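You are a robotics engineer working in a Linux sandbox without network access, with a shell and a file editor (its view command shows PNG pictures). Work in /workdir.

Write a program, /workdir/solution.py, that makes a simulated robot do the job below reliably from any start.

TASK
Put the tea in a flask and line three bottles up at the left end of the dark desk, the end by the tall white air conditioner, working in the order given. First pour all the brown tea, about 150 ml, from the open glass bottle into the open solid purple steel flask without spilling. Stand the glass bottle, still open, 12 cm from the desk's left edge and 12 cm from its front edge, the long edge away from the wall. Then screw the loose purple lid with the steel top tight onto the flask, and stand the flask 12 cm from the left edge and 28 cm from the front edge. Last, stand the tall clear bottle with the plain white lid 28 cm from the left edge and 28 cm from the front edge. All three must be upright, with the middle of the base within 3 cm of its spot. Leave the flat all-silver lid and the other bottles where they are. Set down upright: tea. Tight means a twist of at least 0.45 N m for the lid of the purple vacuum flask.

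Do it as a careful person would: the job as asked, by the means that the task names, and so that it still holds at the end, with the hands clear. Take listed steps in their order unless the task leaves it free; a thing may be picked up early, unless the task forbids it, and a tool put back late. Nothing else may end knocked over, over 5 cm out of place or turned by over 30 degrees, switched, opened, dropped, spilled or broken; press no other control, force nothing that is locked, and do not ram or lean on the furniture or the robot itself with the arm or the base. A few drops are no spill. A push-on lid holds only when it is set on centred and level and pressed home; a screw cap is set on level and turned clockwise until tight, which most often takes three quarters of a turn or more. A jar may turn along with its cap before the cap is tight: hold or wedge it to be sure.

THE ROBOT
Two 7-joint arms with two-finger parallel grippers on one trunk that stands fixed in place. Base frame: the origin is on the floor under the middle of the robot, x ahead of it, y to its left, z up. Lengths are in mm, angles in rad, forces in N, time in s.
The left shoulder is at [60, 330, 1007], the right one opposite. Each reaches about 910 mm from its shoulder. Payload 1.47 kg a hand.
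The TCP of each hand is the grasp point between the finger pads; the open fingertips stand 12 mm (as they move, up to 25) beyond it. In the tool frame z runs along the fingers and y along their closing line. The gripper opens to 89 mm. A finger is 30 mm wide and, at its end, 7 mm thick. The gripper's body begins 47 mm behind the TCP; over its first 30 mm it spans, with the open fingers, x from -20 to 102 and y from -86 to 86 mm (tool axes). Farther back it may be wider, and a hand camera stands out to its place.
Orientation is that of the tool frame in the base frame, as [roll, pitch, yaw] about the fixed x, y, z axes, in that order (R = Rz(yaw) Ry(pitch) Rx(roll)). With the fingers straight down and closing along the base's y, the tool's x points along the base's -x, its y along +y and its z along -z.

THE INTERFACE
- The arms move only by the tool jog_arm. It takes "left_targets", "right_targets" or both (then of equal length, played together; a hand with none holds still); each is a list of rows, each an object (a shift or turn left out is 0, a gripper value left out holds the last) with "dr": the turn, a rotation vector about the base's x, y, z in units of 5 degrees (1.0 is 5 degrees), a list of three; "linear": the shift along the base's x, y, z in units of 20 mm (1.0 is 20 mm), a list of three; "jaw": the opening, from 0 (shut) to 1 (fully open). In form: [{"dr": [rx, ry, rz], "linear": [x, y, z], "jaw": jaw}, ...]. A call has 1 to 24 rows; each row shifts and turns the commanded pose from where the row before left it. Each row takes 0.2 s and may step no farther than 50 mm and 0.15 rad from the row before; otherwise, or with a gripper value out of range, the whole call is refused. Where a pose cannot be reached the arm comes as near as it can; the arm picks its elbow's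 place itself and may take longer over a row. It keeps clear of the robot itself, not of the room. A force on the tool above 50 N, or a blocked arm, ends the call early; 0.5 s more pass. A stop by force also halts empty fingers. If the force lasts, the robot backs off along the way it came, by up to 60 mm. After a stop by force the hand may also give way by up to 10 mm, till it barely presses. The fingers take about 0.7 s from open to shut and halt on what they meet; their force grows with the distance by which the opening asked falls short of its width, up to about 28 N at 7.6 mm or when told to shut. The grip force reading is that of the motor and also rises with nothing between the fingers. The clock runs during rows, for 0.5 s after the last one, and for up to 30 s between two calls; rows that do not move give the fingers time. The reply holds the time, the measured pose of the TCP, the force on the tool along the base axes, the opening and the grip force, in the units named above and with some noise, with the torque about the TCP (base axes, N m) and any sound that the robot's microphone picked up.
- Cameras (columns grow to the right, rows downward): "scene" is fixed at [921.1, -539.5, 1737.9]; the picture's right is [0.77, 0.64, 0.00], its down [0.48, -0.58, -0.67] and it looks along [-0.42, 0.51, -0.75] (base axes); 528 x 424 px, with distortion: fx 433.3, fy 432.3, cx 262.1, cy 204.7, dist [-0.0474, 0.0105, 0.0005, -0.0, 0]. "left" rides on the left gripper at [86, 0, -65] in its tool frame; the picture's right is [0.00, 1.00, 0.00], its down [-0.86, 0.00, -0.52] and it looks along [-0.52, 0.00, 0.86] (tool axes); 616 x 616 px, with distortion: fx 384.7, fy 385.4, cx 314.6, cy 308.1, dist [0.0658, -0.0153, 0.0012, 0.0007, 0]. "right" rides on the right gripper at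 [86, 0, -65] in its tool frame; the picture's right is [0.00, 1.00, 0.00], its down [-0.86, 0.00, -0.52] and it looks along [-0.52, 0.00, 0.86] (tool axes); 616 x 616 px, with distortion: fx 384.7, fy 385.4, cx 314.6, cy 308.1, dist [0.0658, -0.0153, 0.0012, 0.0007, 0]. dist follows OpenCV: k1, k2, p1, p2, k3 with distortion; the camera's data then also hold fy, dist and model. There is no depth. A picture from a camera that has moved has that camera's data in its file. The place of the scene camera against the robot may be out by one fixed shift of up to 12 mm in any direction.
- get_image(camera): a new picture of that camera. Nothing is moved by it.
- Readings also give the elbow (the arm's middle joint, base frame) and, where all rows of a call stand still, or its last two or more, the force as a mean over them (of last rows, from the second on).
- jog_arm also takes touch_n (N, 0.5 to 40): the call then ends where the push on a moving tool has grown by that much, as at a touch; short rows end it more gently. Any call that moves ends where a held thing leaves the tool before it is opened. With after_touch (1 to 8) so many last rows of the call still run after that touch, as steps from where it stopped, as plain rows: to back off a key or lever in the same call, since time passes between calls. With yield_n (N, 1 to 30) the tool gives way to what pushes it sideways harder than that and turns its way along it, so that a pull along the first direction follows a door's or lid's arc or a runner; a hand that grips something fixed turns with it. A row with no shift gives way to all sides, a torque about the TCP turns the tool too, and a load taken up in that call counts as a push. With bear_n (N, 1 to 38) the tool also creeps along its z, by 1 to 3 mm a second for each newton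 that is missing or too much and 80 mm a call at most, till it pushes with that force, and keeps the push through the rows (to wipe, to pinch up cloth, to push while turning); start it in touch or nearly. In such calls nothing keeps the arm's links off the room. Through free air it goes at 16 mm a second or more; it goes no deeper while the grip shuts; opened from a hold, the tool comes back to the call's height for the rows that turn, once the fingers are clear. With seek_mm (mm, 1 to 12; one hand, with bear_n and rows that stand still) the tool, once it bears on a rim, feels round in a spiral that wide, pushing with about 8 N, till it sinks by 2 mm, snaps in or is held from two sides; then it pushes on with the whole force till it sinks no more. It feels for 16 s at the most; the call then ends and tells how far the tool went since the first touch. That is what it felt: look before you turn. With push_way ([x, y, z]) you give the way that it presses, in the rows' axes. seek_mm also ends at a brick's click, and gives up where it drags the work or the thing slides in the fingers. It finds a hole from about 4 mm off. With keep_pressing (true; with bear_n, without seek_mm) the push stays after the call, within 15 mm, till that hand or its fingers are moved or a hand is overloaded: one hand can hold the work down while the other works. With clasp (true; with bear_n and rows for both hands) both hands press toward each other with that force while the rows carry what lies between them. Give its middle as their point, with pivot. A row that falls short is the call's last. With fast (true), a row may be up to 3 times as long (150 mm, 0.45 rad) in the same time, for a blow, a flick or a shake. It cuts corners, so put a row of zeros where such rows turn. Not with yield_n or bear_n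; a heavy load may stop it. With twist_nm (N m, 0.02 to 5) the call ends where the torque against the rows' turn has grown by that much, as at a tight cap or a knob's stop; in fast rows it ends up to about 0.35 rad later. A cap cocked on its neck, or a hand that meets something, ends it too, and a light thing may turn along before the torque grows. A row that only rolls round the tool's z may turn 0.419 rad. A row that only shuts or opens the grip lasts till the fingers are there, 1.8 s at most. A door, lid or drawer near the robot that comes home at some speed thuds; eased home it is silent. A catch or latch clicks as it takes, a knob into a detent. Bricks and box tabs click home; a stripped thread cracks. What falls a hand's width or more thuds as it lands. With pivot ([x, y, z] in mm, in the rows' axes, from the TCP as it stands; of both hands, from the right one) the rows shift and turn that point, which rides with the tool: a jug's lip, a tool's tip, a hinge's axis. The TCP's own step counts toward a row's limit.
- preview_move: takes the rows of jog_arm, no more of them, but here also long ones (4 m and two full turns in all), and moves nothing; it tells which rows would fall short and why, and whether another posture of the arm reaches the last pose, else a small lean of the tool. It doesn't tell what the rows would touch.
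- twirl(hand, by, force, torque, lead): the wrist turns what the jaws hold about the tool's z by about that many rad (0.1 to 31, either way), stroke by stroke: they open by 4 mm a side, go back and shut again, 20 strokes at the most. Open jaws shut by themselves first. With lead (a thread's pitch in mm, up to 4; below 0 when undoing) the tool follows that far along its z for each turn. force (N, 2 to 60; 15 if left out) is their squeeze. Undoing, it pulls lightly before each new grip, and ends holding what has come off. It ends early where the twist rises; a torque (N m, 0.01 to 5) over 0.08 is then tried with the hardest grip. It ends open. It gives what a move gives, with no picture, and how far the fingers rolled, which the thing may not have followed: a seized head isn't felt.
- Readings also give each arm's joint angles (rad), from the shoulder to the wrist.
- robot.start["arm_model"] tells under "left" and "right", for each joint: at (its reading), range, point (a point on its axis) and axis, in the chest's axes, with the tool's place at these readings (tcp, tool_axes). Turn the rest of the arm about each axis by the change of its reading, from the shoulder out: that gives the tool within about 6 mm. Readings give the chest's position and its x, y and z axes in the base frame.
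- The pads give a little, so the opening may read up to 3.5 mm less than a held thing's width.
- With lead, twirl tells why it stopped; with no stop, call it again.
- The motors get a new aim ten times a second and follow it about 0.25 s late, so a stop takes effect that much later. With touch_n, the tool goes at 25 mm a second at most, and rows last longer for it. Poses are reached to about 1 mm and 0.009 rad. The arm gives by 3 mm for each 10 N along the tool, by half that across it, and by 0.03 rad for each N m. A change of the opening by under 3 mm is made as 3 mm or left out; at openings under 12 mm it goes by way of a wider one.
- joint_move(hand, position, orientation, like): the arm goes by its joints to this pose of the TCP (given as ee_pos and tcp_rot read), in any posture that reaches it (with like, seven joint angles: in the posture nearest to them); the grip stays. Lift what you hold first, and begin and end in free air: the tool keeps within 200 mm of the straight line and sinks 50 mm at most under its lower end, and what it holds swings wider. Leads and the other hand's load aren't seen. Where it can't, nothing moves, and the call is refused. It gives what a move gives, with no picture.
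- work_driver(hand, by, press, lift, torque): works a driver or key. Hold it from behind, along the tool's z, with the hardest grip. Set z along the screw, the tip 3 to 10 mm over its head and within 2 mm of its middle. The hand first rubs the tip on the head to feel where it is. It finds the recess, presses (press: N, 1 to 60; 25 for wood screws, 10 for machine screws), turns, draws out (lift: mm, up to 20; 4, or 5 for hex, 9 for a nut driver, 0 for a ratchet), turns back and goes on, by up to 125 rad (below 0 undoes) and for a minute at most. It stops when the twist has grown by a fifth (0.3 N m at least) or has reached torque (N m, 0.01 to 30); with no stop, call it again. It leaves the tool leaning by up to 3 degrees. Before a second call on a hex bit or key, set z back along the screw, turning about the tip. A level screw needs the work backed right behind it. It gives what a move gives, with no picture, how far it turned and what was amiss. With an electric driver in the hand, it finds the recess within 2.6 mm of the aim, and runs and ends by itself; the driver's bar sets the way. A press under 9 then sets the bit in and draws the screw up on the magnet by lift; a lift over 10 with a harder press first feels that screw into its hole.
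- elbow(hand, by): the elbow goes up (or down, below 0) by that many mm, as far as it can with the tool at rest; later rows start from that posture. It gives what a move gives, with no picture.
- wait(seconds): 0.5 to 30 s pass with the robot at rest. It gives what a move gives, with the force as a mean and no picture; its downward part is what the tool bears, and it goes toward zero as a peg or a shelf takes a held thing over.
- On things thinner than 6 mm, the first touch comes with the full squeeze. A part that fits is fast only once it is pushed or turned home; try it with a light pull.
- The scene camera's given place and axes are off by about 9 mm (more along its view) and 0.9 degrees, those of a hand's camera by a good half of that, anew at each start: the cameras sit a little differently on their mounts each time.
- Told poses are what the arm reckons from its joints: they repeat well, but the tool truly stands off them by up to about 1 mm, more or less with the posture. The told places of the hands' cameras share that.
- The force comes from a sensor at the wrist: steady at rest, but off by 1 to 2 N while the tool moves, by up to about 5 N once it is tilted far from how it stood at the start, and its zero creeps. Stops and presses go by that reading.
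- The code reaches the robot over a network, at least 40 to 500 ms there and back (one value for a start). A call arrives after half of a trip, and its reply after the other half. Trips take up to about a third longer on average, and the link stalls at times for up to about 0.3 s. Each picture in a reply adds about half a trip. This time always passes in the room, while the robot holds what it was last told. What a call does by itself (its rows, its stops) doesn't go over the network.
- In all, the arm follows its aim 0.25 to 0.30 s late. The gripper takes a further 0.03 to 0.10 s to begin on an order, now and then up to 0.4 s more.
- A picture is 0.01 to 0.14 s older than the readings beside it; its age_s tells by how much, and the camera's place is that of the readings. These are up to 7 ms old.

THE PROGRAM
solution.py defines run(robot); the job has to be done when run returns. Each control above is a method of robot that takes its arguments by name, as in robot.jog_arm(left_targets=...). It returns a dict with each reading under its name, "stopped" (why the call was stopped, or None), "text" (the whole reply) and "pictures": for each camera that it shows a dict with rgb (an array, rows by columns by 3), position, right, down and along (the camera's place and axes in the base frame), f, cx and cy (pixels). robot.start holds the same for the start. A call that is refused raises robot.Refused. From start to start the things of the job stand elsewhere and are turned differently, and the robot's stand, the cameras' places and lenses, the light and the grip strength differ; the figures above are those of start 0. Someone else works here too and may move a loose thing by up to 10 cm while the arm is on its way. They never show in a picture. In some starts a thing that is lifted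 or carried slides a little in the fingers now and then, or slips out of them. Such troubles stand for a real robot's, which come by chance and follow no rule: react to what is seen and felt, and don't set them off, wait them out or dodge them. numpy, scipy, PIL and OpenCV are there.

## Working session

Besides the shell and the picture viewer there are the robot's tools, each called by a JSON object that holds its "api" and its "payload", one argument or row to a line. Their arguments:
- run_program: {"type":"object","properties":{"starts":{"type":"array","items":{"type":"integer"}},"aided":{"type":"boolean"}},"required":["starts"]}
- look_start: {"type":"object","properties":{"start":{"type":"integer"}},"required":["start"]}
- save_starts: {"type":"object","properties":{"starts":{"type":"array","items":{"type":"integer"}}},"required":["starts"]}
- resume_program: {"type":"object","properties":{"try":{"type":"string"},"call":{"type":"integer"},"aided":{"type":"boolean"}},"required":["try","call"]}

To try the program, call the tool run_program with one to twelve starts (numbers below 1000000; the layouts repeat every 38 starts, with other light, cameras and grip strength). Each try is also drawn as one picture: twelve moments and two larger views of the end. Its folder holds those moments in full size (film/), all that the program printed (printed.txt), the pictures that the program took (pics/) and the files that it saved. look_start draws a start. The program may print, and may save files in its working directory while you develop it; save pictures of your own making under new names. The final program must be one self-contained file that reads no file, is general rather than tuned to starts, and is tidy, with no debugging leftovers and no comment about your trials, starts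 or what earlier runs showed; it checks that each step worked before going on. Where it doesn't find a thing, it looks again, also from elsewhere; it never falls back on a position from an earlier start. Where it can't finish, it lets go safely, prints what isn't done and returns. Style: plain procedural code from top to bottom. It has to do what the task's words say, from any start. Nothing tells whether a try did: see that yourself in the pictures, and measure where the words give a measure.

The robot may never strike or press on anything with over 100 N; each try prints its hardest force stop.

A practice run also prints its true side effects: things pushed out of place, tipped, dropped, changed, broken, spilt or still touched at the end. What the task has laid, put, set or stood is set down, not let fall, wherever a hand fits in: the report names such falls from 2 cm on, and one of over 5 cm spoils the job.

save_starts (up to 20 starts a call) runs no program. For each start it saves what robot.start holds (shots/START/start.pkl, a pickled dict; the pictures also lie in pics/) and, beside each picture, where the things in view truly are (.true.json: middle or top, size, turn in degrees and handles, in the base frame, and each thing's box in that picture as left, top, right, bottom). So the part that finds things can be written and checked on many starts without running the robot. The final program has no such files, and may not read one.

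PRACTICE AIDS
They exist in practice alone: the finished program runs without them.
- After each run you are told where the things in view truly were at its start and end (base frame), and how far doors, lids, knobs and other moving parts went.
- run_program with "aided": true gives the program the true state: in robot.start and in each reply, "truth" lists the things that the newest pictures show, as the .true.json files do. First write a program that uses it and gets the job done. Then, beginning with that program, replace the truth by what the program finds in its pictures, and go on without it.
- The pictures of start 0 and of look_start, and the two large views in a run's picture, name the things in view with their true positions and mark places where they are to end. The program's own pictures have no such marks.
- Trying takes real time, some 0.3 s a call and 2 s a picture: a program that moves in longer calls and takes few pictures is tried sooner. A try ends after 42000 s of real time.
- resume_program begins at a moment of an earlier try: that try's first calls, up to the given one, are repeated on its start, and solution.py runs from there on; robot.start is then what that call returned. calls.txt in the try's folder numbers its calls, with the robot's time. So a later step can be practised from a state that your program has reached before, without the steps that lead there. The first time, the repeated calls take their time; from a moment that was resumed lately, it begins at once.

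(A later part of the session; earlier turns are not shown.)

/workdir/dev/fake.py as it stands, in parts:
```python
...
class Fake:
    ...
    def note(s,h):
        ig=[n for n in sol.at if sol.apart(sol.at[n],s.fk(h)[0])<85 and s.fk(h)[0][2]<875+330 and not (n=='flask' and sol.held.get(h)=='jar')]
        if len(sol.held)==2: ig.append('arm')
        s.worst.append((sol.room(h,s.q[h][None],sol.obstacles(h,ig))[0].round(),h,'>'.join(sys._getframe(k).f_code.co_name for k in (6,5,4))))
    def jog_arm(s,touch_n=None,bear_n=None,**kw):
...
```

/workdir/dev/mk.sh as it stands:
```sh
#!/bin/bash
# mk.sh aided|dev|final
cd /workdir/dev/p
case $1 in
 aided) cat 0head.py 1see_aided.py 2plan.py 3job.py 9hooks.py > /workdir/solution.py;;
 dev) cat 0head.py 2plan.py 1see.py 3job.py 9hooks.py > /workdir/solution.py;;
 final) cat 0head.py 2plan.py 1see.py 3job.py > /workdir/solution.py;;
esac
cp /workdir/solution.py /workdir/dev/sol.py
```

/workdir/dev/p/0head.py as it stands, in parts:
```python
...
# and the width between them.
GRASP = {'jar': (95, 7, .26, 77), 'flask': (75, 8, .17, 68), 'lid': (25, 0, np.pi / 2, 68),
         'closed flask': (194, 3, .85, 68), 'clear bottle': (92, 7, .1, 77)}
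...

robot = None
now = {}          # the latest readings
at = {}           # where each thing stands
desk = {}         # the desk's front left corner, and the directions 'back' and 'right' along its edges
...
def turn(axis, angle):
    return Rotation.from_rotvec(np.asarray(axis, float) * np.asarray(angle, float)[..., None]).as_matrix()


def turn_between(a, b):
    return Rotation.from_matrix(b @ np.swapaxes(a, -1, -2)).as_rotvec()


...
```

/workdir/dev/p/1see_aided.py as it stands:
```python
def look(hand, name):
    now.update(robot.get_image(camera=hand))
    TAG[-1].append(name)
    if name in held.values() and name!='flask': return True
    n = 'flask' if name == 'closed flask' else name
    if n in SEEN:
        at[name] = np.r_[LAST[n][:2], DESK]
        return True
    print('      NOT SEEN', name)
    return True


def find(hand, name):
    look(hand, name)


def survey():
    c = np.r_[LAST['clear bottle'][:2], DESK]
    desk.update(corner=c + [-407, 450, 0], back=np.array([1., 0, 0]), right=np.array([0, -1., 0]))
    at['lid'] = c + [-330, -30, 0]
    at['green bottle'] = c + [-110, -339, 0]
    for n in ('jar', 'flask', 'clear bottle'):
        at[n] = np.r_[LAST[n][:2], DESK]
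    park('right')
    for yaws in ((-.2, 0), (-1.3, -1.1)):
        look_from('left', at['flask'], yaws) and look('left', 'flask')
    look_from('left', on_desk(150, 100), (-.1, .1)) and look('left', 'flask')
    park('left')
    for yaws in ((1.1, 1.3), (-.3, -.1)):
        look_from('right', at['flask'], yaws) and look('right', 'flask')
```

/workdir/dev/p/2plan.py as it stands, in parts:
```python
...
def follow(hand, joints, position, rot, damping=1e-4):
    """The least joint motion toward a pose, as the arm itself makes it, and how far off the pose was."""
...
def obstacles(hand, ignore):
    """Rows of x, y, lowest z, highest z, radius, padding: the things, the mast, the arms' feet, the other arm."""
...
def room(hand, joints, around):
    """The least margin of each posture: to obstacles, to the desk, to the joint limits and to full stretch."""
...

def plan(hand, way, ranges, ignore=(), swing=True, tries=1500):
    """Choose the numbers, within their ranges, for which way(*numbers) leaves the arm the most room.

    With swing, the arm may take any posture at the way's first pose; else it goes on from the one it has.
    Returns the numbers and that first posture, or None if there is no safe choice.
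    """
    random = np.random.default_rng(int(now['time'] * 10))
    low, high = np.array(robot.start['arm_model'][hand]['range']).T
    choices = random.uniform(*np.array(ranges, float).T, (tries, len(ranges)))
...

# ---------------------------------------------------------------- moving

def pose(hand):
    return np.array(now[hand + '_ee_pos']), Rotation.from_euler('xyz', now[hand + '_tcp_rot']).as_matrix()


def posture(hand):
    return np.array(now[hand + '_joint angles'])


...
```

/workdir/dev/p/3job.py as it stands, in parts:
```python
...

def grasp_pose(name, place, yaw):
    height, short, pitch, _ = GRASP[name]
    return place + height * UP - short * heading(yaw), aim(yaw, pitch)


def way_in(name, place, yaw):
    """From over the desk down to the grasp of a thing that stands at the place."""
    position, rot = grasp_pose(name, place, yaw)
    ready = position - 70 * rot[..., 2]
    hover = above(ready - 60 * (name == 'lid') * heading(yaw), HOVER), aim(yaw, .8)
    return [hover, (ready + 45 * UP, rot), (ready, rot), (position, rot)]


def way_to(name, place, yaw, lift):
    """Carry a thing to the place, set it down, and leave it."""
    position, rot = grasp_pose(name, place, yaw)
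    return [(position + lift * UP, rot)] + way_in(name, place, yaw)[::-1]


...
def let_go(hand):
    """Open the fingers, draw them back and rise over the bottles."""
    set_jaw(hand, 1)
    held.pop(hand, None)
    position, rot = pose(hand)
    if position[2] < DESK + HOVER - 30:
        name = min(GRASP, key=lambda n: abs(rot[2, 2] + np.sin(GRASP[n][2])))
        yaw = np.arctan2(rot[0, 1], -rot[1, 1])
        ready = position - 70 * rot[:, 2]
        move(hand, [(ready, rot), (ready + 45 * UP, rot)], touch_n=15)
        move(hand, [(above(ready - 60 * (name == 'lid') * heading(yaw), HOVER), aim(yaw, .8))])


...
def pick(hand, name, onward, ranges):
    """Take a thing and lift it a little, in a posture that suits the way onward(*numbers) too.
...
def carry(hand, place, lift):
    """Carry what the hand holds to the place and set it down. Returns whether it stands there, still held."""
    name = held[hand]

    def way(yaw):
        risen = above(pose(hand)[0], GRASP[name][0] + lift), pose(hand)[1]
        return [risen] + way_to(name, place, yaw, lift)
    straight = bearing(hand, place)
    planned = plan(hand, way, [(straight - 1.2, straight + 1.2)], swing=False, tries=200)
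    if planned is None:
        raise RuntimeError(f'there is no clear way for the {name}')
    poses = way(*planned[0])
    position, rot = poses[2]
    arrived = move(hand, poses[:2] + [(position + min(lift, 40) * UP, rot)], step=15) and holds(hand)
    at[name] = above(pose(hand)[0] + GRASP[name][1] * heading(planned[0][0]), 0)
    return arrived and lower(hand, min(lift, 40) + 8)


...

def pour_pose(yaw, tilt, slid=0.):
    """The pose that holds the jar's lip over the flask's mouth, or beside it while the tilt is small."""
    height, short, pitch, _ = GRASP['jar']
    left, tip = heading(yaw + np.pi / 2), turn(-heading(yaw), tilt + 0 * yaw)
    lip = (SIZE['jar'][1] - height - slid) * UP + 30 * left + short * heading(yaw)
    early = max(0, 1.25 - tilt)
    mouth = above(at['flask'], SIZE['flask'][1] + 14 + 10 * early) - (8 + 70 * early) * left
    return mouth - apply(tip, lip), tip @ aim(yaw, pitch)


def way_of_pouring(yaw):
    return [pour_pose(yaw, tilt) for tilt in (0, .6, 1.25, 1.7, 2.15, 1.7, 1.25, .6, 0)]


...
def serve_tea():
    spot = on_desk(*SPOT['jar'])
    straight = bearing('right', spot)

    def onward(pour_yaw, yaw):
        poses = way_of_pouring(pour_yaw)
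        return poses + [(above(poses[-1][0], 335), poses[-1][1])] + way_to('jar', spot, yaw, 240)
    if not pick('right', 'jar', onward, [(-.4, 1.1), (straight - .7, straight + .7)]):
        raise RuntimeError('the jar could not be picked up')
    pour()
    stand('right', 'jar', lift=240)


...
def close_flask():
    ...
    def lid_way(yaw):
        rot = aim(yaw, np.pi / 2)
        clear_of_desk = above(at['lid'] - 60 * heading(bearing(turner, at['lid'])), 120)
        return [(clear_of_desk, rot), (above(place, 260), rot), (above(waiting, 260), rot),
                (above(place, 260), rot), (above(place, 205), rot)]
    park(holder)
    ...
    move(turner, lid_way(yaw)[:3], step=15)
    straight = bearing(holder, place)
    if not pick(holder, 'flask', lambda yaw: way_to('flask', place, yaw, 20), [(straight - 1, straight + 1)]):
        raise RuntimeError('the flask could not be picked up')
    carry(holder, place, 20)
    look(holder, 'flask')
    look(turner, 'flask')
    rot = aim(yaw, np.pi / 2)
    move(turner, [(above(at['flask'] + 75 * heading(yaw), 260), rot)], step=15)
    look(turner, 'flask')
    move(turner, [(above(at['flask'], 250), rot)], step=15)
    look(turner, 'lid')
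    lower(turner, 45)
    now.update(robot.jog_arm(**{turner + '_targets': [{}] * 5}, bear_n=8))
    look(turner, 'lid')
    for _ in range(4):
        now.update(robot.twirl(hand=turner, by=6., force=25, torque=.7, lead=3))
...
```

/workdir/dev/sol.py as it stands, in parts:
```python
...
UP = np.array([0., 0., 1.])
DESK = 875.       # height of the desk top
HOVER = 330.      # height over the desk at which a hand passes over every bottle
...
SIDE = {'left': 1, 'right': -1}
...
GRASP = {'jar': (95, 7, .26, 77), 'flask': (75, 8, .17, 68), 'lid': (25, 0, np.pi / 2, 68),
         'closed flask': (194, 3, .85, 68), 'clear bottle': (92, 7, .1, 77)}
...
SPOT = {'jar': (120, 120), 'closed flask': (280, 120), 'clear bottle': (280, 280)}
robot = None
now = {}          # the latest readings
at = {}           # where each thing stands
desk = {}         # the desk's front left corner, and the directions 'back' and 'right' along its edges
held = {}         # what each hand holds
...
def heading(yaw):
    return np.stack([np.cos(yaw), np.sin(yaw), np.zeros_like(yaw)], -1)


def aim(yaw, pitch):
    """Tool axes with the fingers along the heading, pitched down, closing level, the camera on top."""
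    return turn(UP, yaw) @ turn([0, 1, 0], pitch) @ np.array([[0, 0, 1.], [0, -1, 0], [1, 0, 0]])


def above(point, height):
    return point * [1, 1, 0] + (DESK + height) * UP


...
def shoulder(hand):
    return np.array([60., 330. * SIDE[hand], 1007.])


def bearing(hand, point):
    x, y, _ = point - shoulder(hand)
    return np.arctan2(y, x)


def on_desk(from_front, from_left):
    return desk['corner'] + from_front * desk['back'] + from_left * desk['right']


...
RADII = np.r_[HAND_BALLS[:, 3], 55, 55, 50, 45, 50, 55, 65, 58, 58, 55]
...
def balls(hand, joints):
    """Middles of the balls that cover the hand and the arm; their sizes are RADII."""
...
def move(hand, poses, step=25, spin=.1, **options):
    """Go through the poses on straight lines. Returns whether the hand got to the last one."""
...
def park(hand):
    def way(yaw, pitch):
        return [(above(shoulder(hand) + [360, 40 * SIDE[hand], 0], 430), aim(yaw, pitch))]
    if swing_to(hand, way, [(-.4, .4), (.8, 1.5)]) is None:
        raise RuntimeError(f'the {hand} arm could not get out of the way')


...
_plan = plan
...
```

```bash
cd /workdir/dev; python3 - <<'E'
import re
s=open('p/2plan.py').read()
s=s.replace("above(shoulder(hand) + [360, 40 * SIDE[hand], 0], 430)","above(shoulder(hand) + [280, 200 * SIDE[hand], 0], 430)").replace("[(-.4, .4), (.8, 1.5)]","[(-.4, .4), (1.1, 1.6)]")
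open('p/2plan.py','w').write(s)
s=open('p/3job.py').read()
s=s.replace("""    if position[2] < DESK + HOVER - 30:
        name = min(GRASP, key=lambda n: abs(rot[2, 2] + np.sin(GRASP[n][2])))
        yaw = np.arctan2(rot[0, 1], -rot[1, 1])
        ready = position - 70 * rot[:, 2]
        move(hand, [(ready, rot), (ready + 45 * UP, rot)], touch_n=15)
        move(hand, [(above(ready - 60 * (name == 'lid') * heading(yaw), HOVER), aim(yaw, .8))])
""","""    hover, higher, ready, _ = way_down(position, np.arctan2(rot[0, 1], -rot[1, 1]), -np.arcsin(rot[2, 2]))
    move(hand, [ready], touch_n=15)
    if ready[0][2] < DESK + 265:
        move(hand, [higher, hover])
""")
s=s.replace('''def way_in(name, place, yaw):
    """From over the desk down to the grasp of a thing that stands at the place."""
    position, rot = grasp_pose(name, place, yaw)
    ready = position - 70 * rot[..., 2]
    hover = above(ready - 60 * (name == 'lid') * heading(yaw), HOVER), aim(yaw, .8)
    return [hover, (ready + 45 * UP, rot), (ready, rot), (position, rot)]
''','''def way_down(position, yaw, pitch):
    """From over the bottles down to a grasp, the last stretch along the fingers."""
    rot = aim(yaw, pitch)
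    ready = position - 70 * rot[..., 2]
    return [(above(position - 70 * heading(yaw), HOVER), aim(yaw, .8)), (ready + 45 * UP, rot), (ready, rot),
            (position, rot)]


def way_in(name, place, yaw):
    height, short, pitch, _ = GRASP[name]
    return way_down(place + height * UP - short * heading(yaw), yaw, pitch)
''')
s=s.replace('''def grasp_pose(name, place, yaw):
    height, short, pitch, _ = GRASP[name]
    return place + height * UP - short * heading(yaw), aim(yaw, pitch)


''','')
s=s.replace('''    position, rot = grasp_pose(name, place, yaw)
    return [(position + lift * UP, rot)] + way_in(name, place, yaw)[::-1]
''','''    poses = way_in(name, place, yaw)[::-1]
    return [(poses[0][0] + lift * UP, poses[0][1])] + poses
''')
s=s.replace("at['flask'] + 75 * heading(yaw), 260","at['flask'] - 60 * heading(yaw), 264")
s=s.replace("(above(waiting, 260), rot),\n                (above(place, 260), rot)","(above(waiting, 260), rot),\n                (above(place - 60 * heading(yaw), 264), rot), (above(place, 260), rot)")
open('p/3job.py','w').write(s)
E
./mk.sh aided
cat > diag.py <<'E'
import sys,numpy as np,io,contextlib,fake,sol
from sol import *
def parts(hand,joints,around):
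    low, high = np.array(sol.robot.start['arm_model'][hand]['range']).T
    ball = balls(hand, joints)
    x, y, z = ball.transpose(2, 0, 1)[..., None]
    beside = np.maximum(np.hypot(x - around[:, 0], y - around[:, 1]) - around[:, 4], 0)
    over = np.maximum(np.maximum(around[:, 2] - z, z - around[:, 3]), 0)
    gap = (np.hypot(beside, over) - around[:, 5] - RADII[:, None])
    return gap
def tea(i,grasp,tries=4000):
    f=fake.Fake(i);sol.robot=f;now.clear();now.update(f.start);at.clear();at.update(f.things);held.clear()
    desk.update(corner=np.r_[fake.L[i]['corner'],875],back=np.array([1.,0,0]),right=np.array([0,-1.,0]))
    GRASP['jar']=grasp
    spot=on_desk(120,120);st=bearing('right',spot);b=bearing('right',at['jar'])
    def way(y,py,yaw):
        p=way_in('jar',at['jar'],y);poses=way_of_pouring(py)
        return p+[(p[-1][0]+15*UP,p[-1][1])]+poses+[(above(poses[-1][0],335),poses[-1][1])]+way_to('jar',spot,yaw,240)
    log=[];r0=sol.room
    def spy(h,j,a):
        m=r0(h,j,a);log.append((len(m),int(m.max())));return m
    sol.room=spy
    park('left');log.clear()
    r=sol._plan('right',way,[(b-1.1,b+1.1),(-.4,1.1),(st-.7,st+.7)],ignore=('jar',),tries=tries);sol.room=r0
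    return r,log
if __name__=='__main__':
  for i in map(int,sys.argv[1:]):
    for g in ((95,7,.26,77),(95,10,.45,77)):
        with contextlib.redirect_stdout(io.StringIO()): r,log=tea(i,g)
        print(i,at['jar'][:2],at['flask'][:2],g,None if r is None else r[0],' '.join('%d:%d'%l for l in log[::4]))
E
OMP_NUM_THREADS=1 python3 diag.py 8 30 4 12 19
```

```text
8 [ 552. -197.] [519. -81.] (95, 7, 0.26, 77) [0.14 0.44 0.57] 2544:50 2111:50 2106:50 1632:50 537:41 433:40 342:25 259:21 222:20 158:16 138:14 133:25 129:22 124:22 124:25 124:14 124:17 123:20 123:21 120:34 119:50 115:50 115:50 114:50 110:49 74:41 36:38 18:31 12:34 10:44 5:46
8 [ 552. -197.] [519. -81.] (95, 10, 0.45, 77) [0.46 0.34 1.54] 2545:50 2114:50 2108:50 1963:50 960:49 769:43 590:27 513:21 460:19 343:14 285:11 251:21 234:14 223:14 223:21 223:11 223:14 222:19 218:21 215:33 200:50 200:50 197:50 185:50 157:50 100:43 74:39 48:33 40:37 38:46 21:49
30 [ 586. -223.] [547. -99.] (95, 7, 0.26, 77) [0.98 0.42 0.95] 2478:50 2092:50 2067:50 1440:50 830:50 742:46 551:32 449:21 375:21 184:16 163:14 155:25 148:22 145:22 145:25 145:14 145:16 145:20 144:21 135:34 134:50 131:50 131:50 125:50 111:49 81:43 51:39 33:31 28:40 23:47 16:50
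30 [ 586. -223.] [547. -99.] (95, 10, 0.45, 77) [0.39 0.34 1.44] 2480:50 2095:50 2071:50 1926:50 1214:50 1058:48 802:34 668:21 593:19 385:14 288:11 272:21 260:14 236:14 236:21 236:11 235:14 233:19 229:21 227:33 211:50 209:50 204:50 189:50 175:49 117:45 104:40 69:33 59:44 43:49 35:50
4 [ 599. -317.] [ 549. -127.] (95, 7, 0.26, 77) [-0.4  -0.06  0.46] 2407:50 2057:50 2007:50 1176:46 542:44 256:48 204:48 165:21 152:20 120:16 115:14 110:25 110:22 110:22 110:25 110:14 110:16 110:20 110:21 103:34 101:50 99:50 99:50 98:50 94:50 72:44 49:41 41:35 34:39 32:47 16:48
4 [ 599. -317.] [ 549. -127.] (95, 10, 0.45, 77) [-0.26 -0.11  0.39] 2407:50 2059:50 2008:50 1719:50 1008:47 605:50 439:50 359:21 339:19 282:14 233:11 225:25 216:14 205:14 205:21 204:11 203:14 202:19 199:22 194:35 180:50 179:50 178:50 172:50 159:50 134:45 118:42 99:35 84:40 81:47 49:49
12 [ 589. -230.] [574. -83.] (95, 7, 0.26, 77) [-0.22 -0.12  0.48] 2475:50 2116:50 2097:50 1553:50 932:50 816:50 600:42 477:21 407:20 258:16 220:14 207:25 199:22 192:22 192:25 192:14 192:16 192:20 189:21 180:36 179:50 178:50 172:50 162:50 149:48 104:43 74:39 62:31 57:45 38:49 27:48
12 [ 589. -230.] [574. -83.] (95, 10, 0.45, 77) [0.38 0.34 1.44] 2477:50 2118:50 2098:50 1947:50 1360:50 1206:50 894:45 724:22 646:20 456:15 370:11 348:21 337:14 319:14 319:22 318:11 318:14 317:19 316:21 307:34 283:50 282:50 270:50 249:50 231:49 165:44 152:39 112:33 102:45 76:49 71:49
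19 [ 529. -242.] [ 486. -136.] (95, 7, 0.26, 77) [0.97 0.42 1.01] 2513:50 2097:50 2083:50 1846:50 778:46 679:39 500:24 403:21 335:20 183:16 149:14 138:25 133:22 131:22 131:25 131:14 131:16 131:20 130:21 130:34 125:50 120:50 119:50 115:50 107:50 97:48 70:45 55:40 36:37 30:49 7:50
19 [ 529. -242.] [ 486. -136.] (95, 10, 0.45, 77) [0.9  0.91 1.54] 2503:50 2095:50 2082:50 1935:50 1247:49 996:42 789:27 691:21 639:19 466:14 382:11 349:21 313:14 272:15 269:21 268:11 268:14 268:19 267:26 258:33 245:50 244:50 243:50 243:50 227:50 187:48 161:46 121:40 97:44 90:49 56:50
```

```bash
cd /workdir/dev; python3 - <<'E'
s=open('p/2plan.py').read()
a=s.index("def plan(");b=s.index("# ---------------------------------------------------------------- moving")
s=s[:a]+'''def rehearse(hand, first, poses, ignore, swing):
    """Play the arm through a batch of ways, each from its first posture.

    Returns those postures, a cost that grows as the margins shrink, and which of the ways are safe.
    """
    low, high = np.array(robot.start['arm_model'][hand]['range']).T
    cost, safe = np.zeros(len(first)), np.ones(len(first), bool)

    def judge(joints, around, least, miss=0):
        margin = np.where(miss < 8, room(hand, joints, around), -1)
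        cost[safe] += np.exp(-np.maximum(margin, 0) / 12)
        safe[safe] = margin > least
        cost[~safe] += 2

    if swing:
        for _ in range(20):
            first, miss = follow(hand, first, *poses[0], damping=1e-3)
            first = np.clip(first, low + .15, high - .15)
        cost += .03 * np.linalg.norm(first - posture(hand), axis=1)
        around = obstacles(hand, ())
        for part in np.linspace(1, .1, 10):
            if safe.any():
                judge(posture(hand) + part * (first[safe] - posture(hand)), around, 10, miss[safe])
    joints, around = first.copy(), obstacles(hand, ignore)
    for (p0, r0), (p1, r1) in zip(poses, poses[1:]):
        spin = turn_between(r0, r1)
        steps = int(max(np.linalg.norm(p1 - p0, axis=1).mean() / 25, np.linalg.norm(spin, axis=1).mean() / .1)) + 1
        for part in np.arange(1, steps + 1) / steps:
            if safe.any():
                target = p0[safe] + part * (p1 - p0)[safe], turn(spin[safe], part) @ r0[safe]
                joints[safe], miss = follow(hand, follow(hand, joints[safe], *target)[0], *target)
                judge(joints[safe], around, 3, miss)
    return first, cost, safe


def plan(hand, way, ranges, ignore=(), swing=True):
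    """Choose the numbers, within their ranges, for which way(*numbers) leaves the arm the most room.

    With swing, the arm may take any posture at the way's first pose; else it goes on from the one it has.
    Returns the numbers and that first posture, or None if there is no safe choice.
    """
    count = (400 if swing else 60) * len(ranges)
    low, high = np.array(ranges, float).T
    choices, first = random.uniform(low, high, (count, len(ranges))), np.tile(posture(hand), (count, 1))
    if swing:
        first[count // 4:] = random.uniform([-1.8, -1.2, -1.8, 1, -3, -1.5, -3], [1.8, 1.2, 1.8, 2.8, 3, 2.5, 3],
                                            first[count // 4:].shape)
    best = None
    for spread in (.15, .07, 0):
        poses = [(np.broadcast_to(p, (len(first), 3)), np.broadcast_to(r, (len(first), 3, 3)))
                 for p, r in ([] if swing else [pose(hand)]) + way(*choices.T)]
        first, cost, safe = rehearse(hand, first, poses, ignore, swing)
        order = np.lexsort((cost, ~safe))
        if safe.any():
            best = choices[order[0]], first[order[0]]
        parents = np.resize(order[:count // 30], count // 3)
        scatter = spread * (np.arange(len(parents)) > 0)[:, None]
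        choices = np.clip(random.normal(choices[parents], scatter * (high - low)), low, high)
        first = random.normal(first[parents], 2.5 * scatter * swing)
    return best


'''+s[b:]
open('p/2plan.py','w').write(s)
s=open('p/0head.py').read()
s=s.replace("'jar': (95, 7, .26, 77)","'jar': (95, 8, .4, 77)").replace("robot = None\n","robot = None\nrandom = np.random.default_rng(0)\n")
open('p/0head.py','w').write(s)
s=open('p/3job.py').read()
s=s.replace(", tries=200","")
open('p/3job.py','w').write(s)
E
./mk.sh aided; cat > all.sh <<'E'
export OMP_NUM_THREADS=1; cd /workdir/dev; python3 fake.py $(seq 0 2 37) > /tmp/a.txt 2>&1 & python3 fake.py $(seq 1 2 37) > /tmp/b.txt 2>&1; wait; sort -n /tmp/a.txt /tmp/b.txt | cut -c1-230
E
bash all.sh
```

```text
0 [393. 300.] RuntimeError('there is no clear way for the jar') 12s fails 1 {'r:serve_tea>pour>move': 11}
1 [393. 300.] ok 23s fails 0 {'r:serve_tea>pour>move': 11}
2 [343. 350.] RuntimeError('there is no clear way for the jar') 13s fails 1 {'r:serve_tea>pour>move': 11}
3 [343. 300.] ok 27s fails 0 {'r:serve_tea>pour>move': 11}
4 [343. 350.] RuntimeError('there is no clear way for the jar') 10s fails 1 {'r:serve_tea>pour>move': 11}
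5 [343. 300.] RuntimeError('there is no clear way for the jar') 10s fails 1 {'r:serve_tea>pour>move': 11}
6 [343. 400.] RuntimeError('there is no clear way for the jar') 11s fails 1 {'r:serve_tea>pour>move': 11}
7 [343. 350.] RuntimeError('there is no clear way for the jar') 10s fails 1 {'r:serve_tea>pour>move': 11}
8 [293. 400.] RuntimeError('there is no clear way for the jar') 10s fails 1 {'r:pick>approach>move': 18, 'r:serve_tea>pour>move': 11}
9 [393. 300.] RuntimeError('there is no clear way for the jar') 10s fails 1 {'r:serve_tea>pour>move': 11}
10 [343. 350.] RuntimeError('there is no clear way for the jar') 12s fails 1 {'r:serve_tea>pour>move': 11}
11 [343. 350.] RuntimeError('there is no clear way for the jar') 12s fails 1 {'r:serve_tea>pour>move': 11}
12 [343. 350.] RuntimeError('there is no clear way for the jar') 11s fails 1 {'r:serve_tea>pour>move': 11}
13 [393. 350.] RuntimeError('there is no clear way for the jar') 9s fails 1 {'r:serve_tea>pour>move': 11}
14 [343. 400.] RuntimeError('there is no clear way for the jar') 10s fails 1 {'r:serve_tea>pour>move': 11}
15 [343. 300.] RuntimeError('there is no clear way for the jar') 11s fails 1 {'r:serve_tea>pour>move': 11}
16 [343. 400.] RuntimeError('there is no clear way for the jar') 11s fails 1 {'r:serve_tea>pour>move': 11}
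17 [343. 400.] RuntimeError('there is no clear way for the jar') 11s fails 1 {'r:serve_tea>pour>move': 11}
18 [393. 350.] RuntimeError('there is no clear way for the jar') 10s fails 1 {'r:pick>approach>move': 17, 'r:serve_tea>pick>set_jaw': 17, 'r:serve_tea>pick>move': 17, 'r:serve_tea>pour>move': 11}
19 [293. 350.] ok 24s fails 0 {'r:serve_tea>pour>move': 11}
20 [393. 350.] RuntimeError('there is no clear way for the jar') 8s fails 1 {'r:serve_tea>pour>move': 11}
21 [343. 300.] ok 24s fails 0 {'r:serve_tea>pour>move': 11}
22 [343. 350.] RuntimeError('there is no clear way for the jar') 10s fails 1 {'r:serve_tea>pour>move': 11}
23 [293. 300.] ok 18s fails 0 {'r:pick>approach>move': 19, 'r:serve_tea>pick>set_jaw': 19, 'r:serve_tea>pick>move': 19, 'r:serve_tea>pour>move': 11}
24 [293. 350.] RuntimeError('there is no clear way for the jar') 10s fails 1 {'r:serve_tea>pour>move': 11}
25 [393. 350.] RuntimeError('there is no clear way for the jar') 8s fails 1 {'r:serve_tea>pour>move': 11}
26 [343. 300.] RuntimeError('there is no clear way for the jar') 9s fails 1 {'r:serve_tea>pour>move': 11}
27 [293. 300.] ok 23s fails 0 {'r:pick>approach>move': 18, 'r:serve_tea>pour>move': 11}
28 [393. 350.] ok 24s fails 0 {'r:pick>approach>move': 3, 'r:serve_tea>pour>move': 11, 'r:stand>carry>move': 8, 'r:carry>lower>move': 14, 'r:stand>let_go>set_jaw': 14, 'r:stand>let_go>move': 14, 'r:stand>pick>set_jaw': 3, 'r:stand
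29 [393. 350.] ok 25s fails 0 {'r:pick>approach>move': 3, 'r:serve_tea>pour>move': 11, 'r:stand>carry>move': 8, 'r:carry>lower>move': 13, 'r:stand>let_go>set_jaw': 13, 'r:stand>let_go>move': 14, 'l:close_flask>let_go>move': 19, 'r
30 [343. 350.] ok 26s fails 0 {'r:serve_tea>pour>move': 11}
31 [393. 350.] RuntimeError('there is no clear way for the jar') 11s fails 1 {'r:serve_tea>pour>move': 11}
32 [343. 350.] RuntimeError('there is no clear way for the jar') 7s fails 1 {'r:serve_tea>pour>move': 11}
33 [343. 350.] RuntimeError('there is no clear way for the jar') 8s fails 1 {'r:serve_tea>pour>move': 11}
34 [293. 300.] RuntimeError('there is no clear way for the jar') 11s fails 1 {'r:serve_tea>pour>move': 11}
35 [393. 350.] ok 25s fails 0 {'r:pick>approach>move': 3, 'r:serve_tea>pour>move': 11, 'r:stand>carry>move': 8, 'r:carry>lower>move': 14, 'r:stand>let_go>set_jaw': 14, 'r:stand>let_go>move': 14, 'r:stand>pick>set_jaw': 3, 'r:stand
36 [393. 350.] ok 28s fails 0 {'r:pick>approach>move': 3, 'r:serve_tea>pour>move': 11, 'r:stand>carry>move': 8, 'r:carry>lower>move': 14, 'r:stand>let_go>set_jaw': 14, 'r:stand>let_go>move': 14, 'r:stand>pick>set_jaw': 3, 'r:stand
37 [293. 350.] RuntimeError('there is no clear way for the jar') 8s fails 1 {'r:serve_tea>pour>move': 11}
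```

```bash
cd /workdir/dev; grep -v "~" /tmp/fake0.txt | tail -n 32 | cut -c1-150; grep -v "~" /tmp/fake28.txt | grep -n -i "plan\|pick>approach>move" | cut -c1-150 | sed -n 8,30p
```

```text
23 pick>approach>move r t22 [582.5, -311.1, 1156.2] q [0.7, -0.4, -0.4, 2.2, -1.0, 0.7, 1.1] F [0, 0, 0] w 89 
25 pick>approach>move r t23 [584.4, -311.8, 1099.2] q [0.5, -0.4, -0.4, 2.3, -1.4, 0.5, 1.5] F [0, 0, 0] w 89 
27 pick>approach>move r t25 [586.2, -312.5, 1042.3] q [0.5, -0.3, -0.3, 2.4, -1.9, 0.5, 2.1] F [0, 0, 0] w 89 
29 pick>approach>move r t26 [586.2, -312.5, 997.3] q [0.5, -0.2, -0.4, 2.4, -2.1, 0.6, 2.3] F [0, 0, 0] w 89 
31 pick>approach>move r t27 [616.3, -323.8, 983.6] q [0.5, -0.0, -0.4, 2.3, -2.2, 0.5, 2.4] F [0, 0, 0] w 89 
33 pick>approach>move r t29 [646.5, -335.2, 970.0] q [0.5, 0.1, -0.4, 2.2, -2.2, 0.5, 2.5] F [0, 0, 0] w 89 
35 serve_tea>pick>pause r t30 [646.5, -335.2, 970.0] q [0.5, 0.1, -0.4, 2.2, -2.2, 0.5, 2.5] F [0, 0, 0] w 89 
36 serve_tea>pick>set_jaw r t31 [646.5, -335.2, 970.0] q [0.5, 0.1, -0.4, 2.2, -2.2, 0.5, 2.5] F [0, 0, -4] w 77 
37 serve_tea>pick>move r t33 [646.5, -335.2, 985.0] q [0.5, 0.1, -0.4, 2.2, -2.2, 0.4, 2.4] F [0, 0, -4] w 77 
38 serve_tea>pick>pause r t34 [646.5, -335.2, 985.0] q [0.5, 0.1, -0.4, 2.2, -2.2, 0.4, 2.4] F [0, 0, -4] w 77 
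   plan left look_from [-1.35] 0.4s
39 pour>look_from>swing_to l t35 [550.1, 106.1, 1205.0] q [-0.1, -0.1, 0.2, 1.9, 1.3, 1.3, -1.7] F [0, 0, 0] w 89 
40 look_from>swing_to>move l t36 [550.1, 106.1, 1205.0] q [-0.1, -0.1, 0.2, 1.9, 1.3, 1.3, -1.7] F [0, 0, 0] w 89 
   plan right way_of_pouring [0.08] 0.6s
42 serve_tea>pour>move r t38 [605.5, -253.7, 1038.5] q [0.6, -0.1, -0.4, 2.2, -2.8, 0.1, 2.7] F [0, 0, -4] w 77 
45 serve_tea>pour>pause r t39 [605.5, -253.7, 1038.5] q [0.6, -0.1, -0.4, 2.2, -2.8, 0.1, 2.7] F [0, 0, -4] w 77 
46 serve_tea>pour>move r t40 [602.1, -213.2, 1097.2] q [0.4, -0.2, 0.0, 2.3, -2.0, 0.8, 1.0] F [0, 0, -4] w 77 
49 serve_tea>pour>move r t42 [601.6, -206.7, 1114.0] q [0.4, -0.2, 0.1, 2.3, -2.0, 0.9, 0.9] F [0, 0, -4] w 77 
50 serve_tea>pour>pause r t43 [601.6, -206.7, 1114.0] q [0.4, -0.2, 0.1, 2.3, -2.0, 0.9, 0.9] F [0, 0, -4] w 77 
53 serve_tea>pour>move r t44 [601.0, -199.7, 1130.1] q [0.4, -0.2, 0.1, 2.3, -2.1, 1.0, 0.7] F [0, 0, -4] w 77 
54 serve_tea>pour>pause r t45 [601.0, -199.7, 1130.1] q [0.4, -0.2, 0.1, 2.3, -2.1, 1.0, 0.7] F [0, 0, -4] w 77 
57 serve_tea>pour>move r t47 [600.1, -189.1, 1144.1] q [0.4, -0.2, 0.2, 2.4, -2.2, 1.1, 0.5] F [0, 0, -4] w 77 
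58 serve_tea>pour>pause r t48 [600.1, -189.1, 1144.1] q [0.4, -0.2, 0.2, 2.4, -2.2, 1.1, 0.5] F [0, 0, -4] w 77 
61 serve_tea>pour>move r t49 [598.9, -175.5, 1155.2] q [0.4, -0.1, 0.2, 2.4, -2.3, 1.1, 0.4] F [0, 0, -4] w 77 
62 serve_tea>pour>pause r t51 [598.9, -175.5, 1155.2] q [0.4, -0.1, 0.2, 2.4, -2.3, 1.1, 0.4] F [0, 0, -4] w 77 
64 serve_tea>pour>move r t52 [605.5, -253.7, 1038.5] q [0.5, -0.1, -0.4, 2.2, -2.8, 0.1, 2.7] F [0, 0, -4] w 77 
65 serve_tea>pour>pause r t53 [605.5, -253.7, 1038.5] q [0.5, -0.1, -0.4, 2.2, -2.8, 0.1, 2.7] F [0, 0, -4] w 77 
poured 0
   plan left park [-0.4   1.27] 0.7s
67 pour>park>swing_to l t55 [340.0, 530.0, 1305.0] q [-0.8, -0.3, -0.1, 1.4, 0.3, 1.9, -1.1] F [0, 0, 0] w 89 
68 park>swing_to>move l t56 [340.0, 530.0, 1305.0] q [-0.8, -0.3, -0.1, 1.4, 0.3, 1.9, -1.1] F [0, 0, 0] w 89 
   plan right carry None 0.1s
22:   plan right pick [0.47 0.63 0.45] 3.8s
25:23 pick>approach>move r t22 [558.1, -246.9, 1156.2] q [0.8, -0.6, -0.6, 2.3, -0.1, 0.4, -0.3] F [0, 0, 0] w 89 
26:25 pick>approach>move r t23 [559.8, -246.0, 1099.2] q [0.9, -0.6, -0.8, 2.6, -0.1, 0.0, -0.4] F [0, 0, 0] w 89 
27:27 pick>approach>move r t25 [561.5, -245.1, 1042.3] q [1.3, -0.6, -1.2, 2.7, -0.1, -0.4, -0.5] F [0, 0, 0] w 89 
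28:29 pick>approach>move r t26 [561.5, -245.1, 997.3] q [1.5, -0.6, -1.4, 2.7, -0.2, -0.5, -0.5] F [0, 0, 0] w 89 
29:31 pick>approach>move r t27 [590.2, -230.4, 983.6] q [1.8, -0.6, -1.7, 2.6, -0.1, -0.6, -0.6] F [0, 0, 0] w 89 
30:33 pick>approach>move r t29 [618.9, -215.7, 970.0] q [2.0, -0.6, -1.8, 2.5, -0.1, -0.6, -0.6] F [0, 0, 0] w 89 
35:   plan left look_from [-1.35] 0.3s
38:   plan right way_of_pouring [0.62] 0.5s
53:   plan left park [-0.4   1.27] 0.7s
56:   plan right carry [0.5] 0.6s
64:   plan right park [-0.4   1.45] 0.7s
67:   plan left pick [-0.77 -0.83] 3.1s
70:82 pick>approach>move l t71 [434.7, -96.0, 1148.0] q [0.8, -0.1, 0.1, 1.8, -0.1, 0.9, 0.1] F [0, 0, 0] w 89 
71:84 pick>approach>move l t73 [452.4, -113.0, 1081.5] q [0.8, 0.2, 0.1, 1.6, -0.0, 1.1, 0.1] F [0, 0, 0] w 89 
72:86 pick>approach>move l t74 [470.0, -130.0, 1015.0] q [0.8, 0.5, 0.1, 1.2, -0.0, 1.4, 0.1] F [0, 0, 0] w 89 
73:88 pick>approach>move l t75 [470.0, -130.0, 970.0] q [0.8, 0.5, 0.1, 1.3, -0.0, 1.3, 0.1] F [0, 0, 0] w 89 
74:90 pick>approach>move l t77 [470.0, -130.0, 935.0] q [0.8, 0.5, 0.1, 1.4, -0.0, 1.2, 0.1] F [0, 0, 0] w 89 
75:92 pick>approach>move l t78 [470.0, -130.0, 900.0] q [0.8, 0.6, 0.1, 1.5, -0.0, 1.1, 0.1] F [0, 0, 0] w 89 
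80:   plan left close_flask [-0.81] 0.5s
83:   plan right pick [-0.18  0.11] 1.9s
86:104 pick>approach>move r t90 [523.6, -75.9, 1145.6] q [0.9, -0.3, -0.1, 2.1, -1.0, 0.9, 1.5] F [0, 0, 0] w 89 
87:106 pick>approach>move r t91 [523.9, -76.0, 1076.2] q [0.8, -0.2, -0.1, 2.3, -1.5, 0.9, 2.0] F [0, 0, 0] w 89 
```

```bash
cd /workdir/dev; python3 - <<'E'
s=open('p/2plan.py').read()
s=s.replace("""                joints[safe], miss = follow(hand, follow(hand, joints[safe], *target)[0], *target)
                judge(joints[safe], around, 3, miss)
""","""                after, miss = follow(hand, follow(hand, joints[safe], *target)[0], *target)
                cost[safe] += .3 * ((after - joints[safe]) ** 2).sum(1)
                joints[safe] = after
                judge(after, around, 3, miss)
""")
open('p/2plan.py','w').write(s)
s=open('p/3job.py').read()
s=s.replace('''def way_of_pouring(yaw):
    return [pour_pose(yaw, tilt) for tilt in (0, .6, 1.25, 1.7, 2.15, 1.7, 1.25, .6, 0)]
''','''def way_of_pouring(yaw, spot_yaw):
    """Tip the jar over the flask and back, then take it to its spot."""
    poses = [pour_pose(yaw, tilt) for tilt in (0, .6, 1.25, 1.7, 2.15, 1.7, 1.25, .6, 0)]
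    risen = above(poses[-1][0], GRASP['jar'][0] + 240), poses[-1][1]
    return poses + [risen] + way_to('jar', on_desk(*SPOT['jar']), spot_yaw, 240)
''')
s=s.replace("plan('right', way_of_pouring, [(-.5, 1.2)], swing=False)","plan('right', way_of_pouring, POURING_YAWS, ignore=('arm',), swing=False)")
a=s.index("    spot = on_desk(*SPOT['jar'])\n    straight = bearing('right', spot)");b=s.index("        raise RuntimeError('the jar could not be picked up')")
s=s[:a]+"    if not pick('right', 'jar', way_of_pouring, POURING_YAWS):\n"+s[b:]
s=s.replace("def pour_pose(","POURING_YAWS = [(-.4, 1.1), (.2, 1.6)]\n\n\ndef pour_pose(")
open('p/3job.py','w').write(s)
s=open('fake.py').read()
s=s.replace("s.worst.append((sol.room(h,s.q[h][None],sol.obstacles(h,ig))[0].round(),h,'>'.join(sys._getframe(k).f_code.co_name for k in (6,5,4))))",
"""m=sol.room(h,s.q[h][None],sol.obstacles(h,ig))[0];q=s.q[h];why=''
        if m<20:
            lim=100*np.minimum(q-vk.LO,vk.HI-q)
            why='stretch' if abs(100*(q[3]-.5)-m)<1e-6 else 'J%d'%(lim.argmin()+1) if abs(lim.min()-m)<1e-6 else 'desk' if abs(sol.room(h,q[None],np.array([[0,0,0,0,0,0.]]))[0]-m)<1e-6 else min([(sol.room(h,q[None],o[None])[0],str(o[:2].round())) for o in sol.obstacles(h,ig)])[1]
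        if not(sol.held.get(h)=='jar' and m>9 and 'pour' in [sys._getframe(k).f_code.co_name for k in (6,5,4)]): s.worst.append((m.round(),h,sol.held.get(h,'')+':'+sys._getframe(5).f_code.co_name+':'+why))""")
open('fake.py','w').write(s)
E
./mk.sh aided; bash all.sh
```

```text
0 [393. 300.] ok 20s fails 0 {'r::pick:J5': 18, 'r::stand:J5': 18, 'r:clear bottle:stand:J5': 18}
1 [393. 300.] ok 21s fails 0 {'r::pick:J5': 18, 'r::stand:J5': 18, 'r:clear bottle:stand:J5': 18}
2 [343. 350.] ok 28s fails 0 {}
3 [343. 300.] ok 28s fails 0 {}
4 [343. 350.] ok 19s fails 0 {}
5 [343. 300.] ok 22s fails 0 {}
6 [343. 400.] ok 26s fails 0 {}
7 [343. 350.] ok 25s fails 0 {}
8 [293. 400.] ok 21s fails 0 {}
9 [393. 300.] ok 21s fails 0 {'r::pick:J5': 18, 'r::stand:J5': 18, 'r:clear bottle:stand:J5': 18}
10 [343. 350.] ok 19s fails 0 {}
11 [343. 350.] ok 21s fails 0 {}
12 [343. 350.] ok 19s fails 0 {}
13 [393. 350.] ok 22s fails 0 {'r::pick:J5': 12, 'r::stand:J5': 12, 'r:clear bottle:stand:J5': 13}
14 [343. 400.] ok 19s fails 0 {}
15 [343. 300.] ok 18s fails 0 {}
16 [343. 400.] ok 17s fails 0 {}
17 [343. 400.] ok 17s fails 0 {}
18 [393. 350.] ok 24s fails 0 {'r::pick:[ 594. -117.]': 17, 'r::serve_tea:[ 594. -117.]': 17, 'r:jar:serve_tea:[ 594. -117.]': 17, 'r::pick:J5': 12, 'r::stand:J5': 12, 'r:clear bottle:stand:J5': 13}
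19 [293. 350.] ok 18s fails 0 {}
20 [393. 350.] ok 22s fails 0 {'r::pick:J5': 17, 'r::stand:J5': 17, 'r:clear bottle:stand:J5': 18}
21 [343. 300.] ok 27s fails 0 {}
22 [343. 350.] ok 18s fails 0 {}
23 [293. 300.] ok 18s fails 0 {}
24 [293. 350.] ok 19s fails 0 {}
25 [393. 350.] ok 22s fails 0 {'r::pick:J5': 17, 'r::stand:J5': 17, 'r:clear bottle:stand:J5': 18}
26 [343. 300.] ok 21s fails 0 {}
27 [293. 300.] ok 21s fails 0 {}
28 [393. 350.] ok 18s fails 0 {'r::pick:J5': 17, 'r::stand:J5': 17, 'r:clear bottle:stand:J5': 18}
29 [393. 350.] ok 18s fails 0 {'r::pick:J5': 17, 'r::stand:J5': 17, 'r:clear bottle:stand:J5': 18}
30 [343. 350.] ok 21s fails 0 {}
31 [393. 350.] ok 20s fails 0 {'r::pick:J5': 17, 'r::stand:J5': 17, 'r:clear bottle:stand:J5': 18}
32 [343. 350.] ok 21s fails 0 {}
33 [343. 350.] ok 20s fails 0 {}
34 [293. 300.] ok 21s fails 0 {}
35 [393. 350.] ok 24s fails 0 {'r::pick:J5': 17, 'r::stand:J5': 17, 'r:clear bottle:stand:J5': 18}
36 [393. 350.] ok 30s fails 0 {'r::pick:J5': 17, 'r::stand:J5': 17, 'r:clear bottle:stand:J5': 18}
37 [293. 350.] ok 20s fails 0 {}
```

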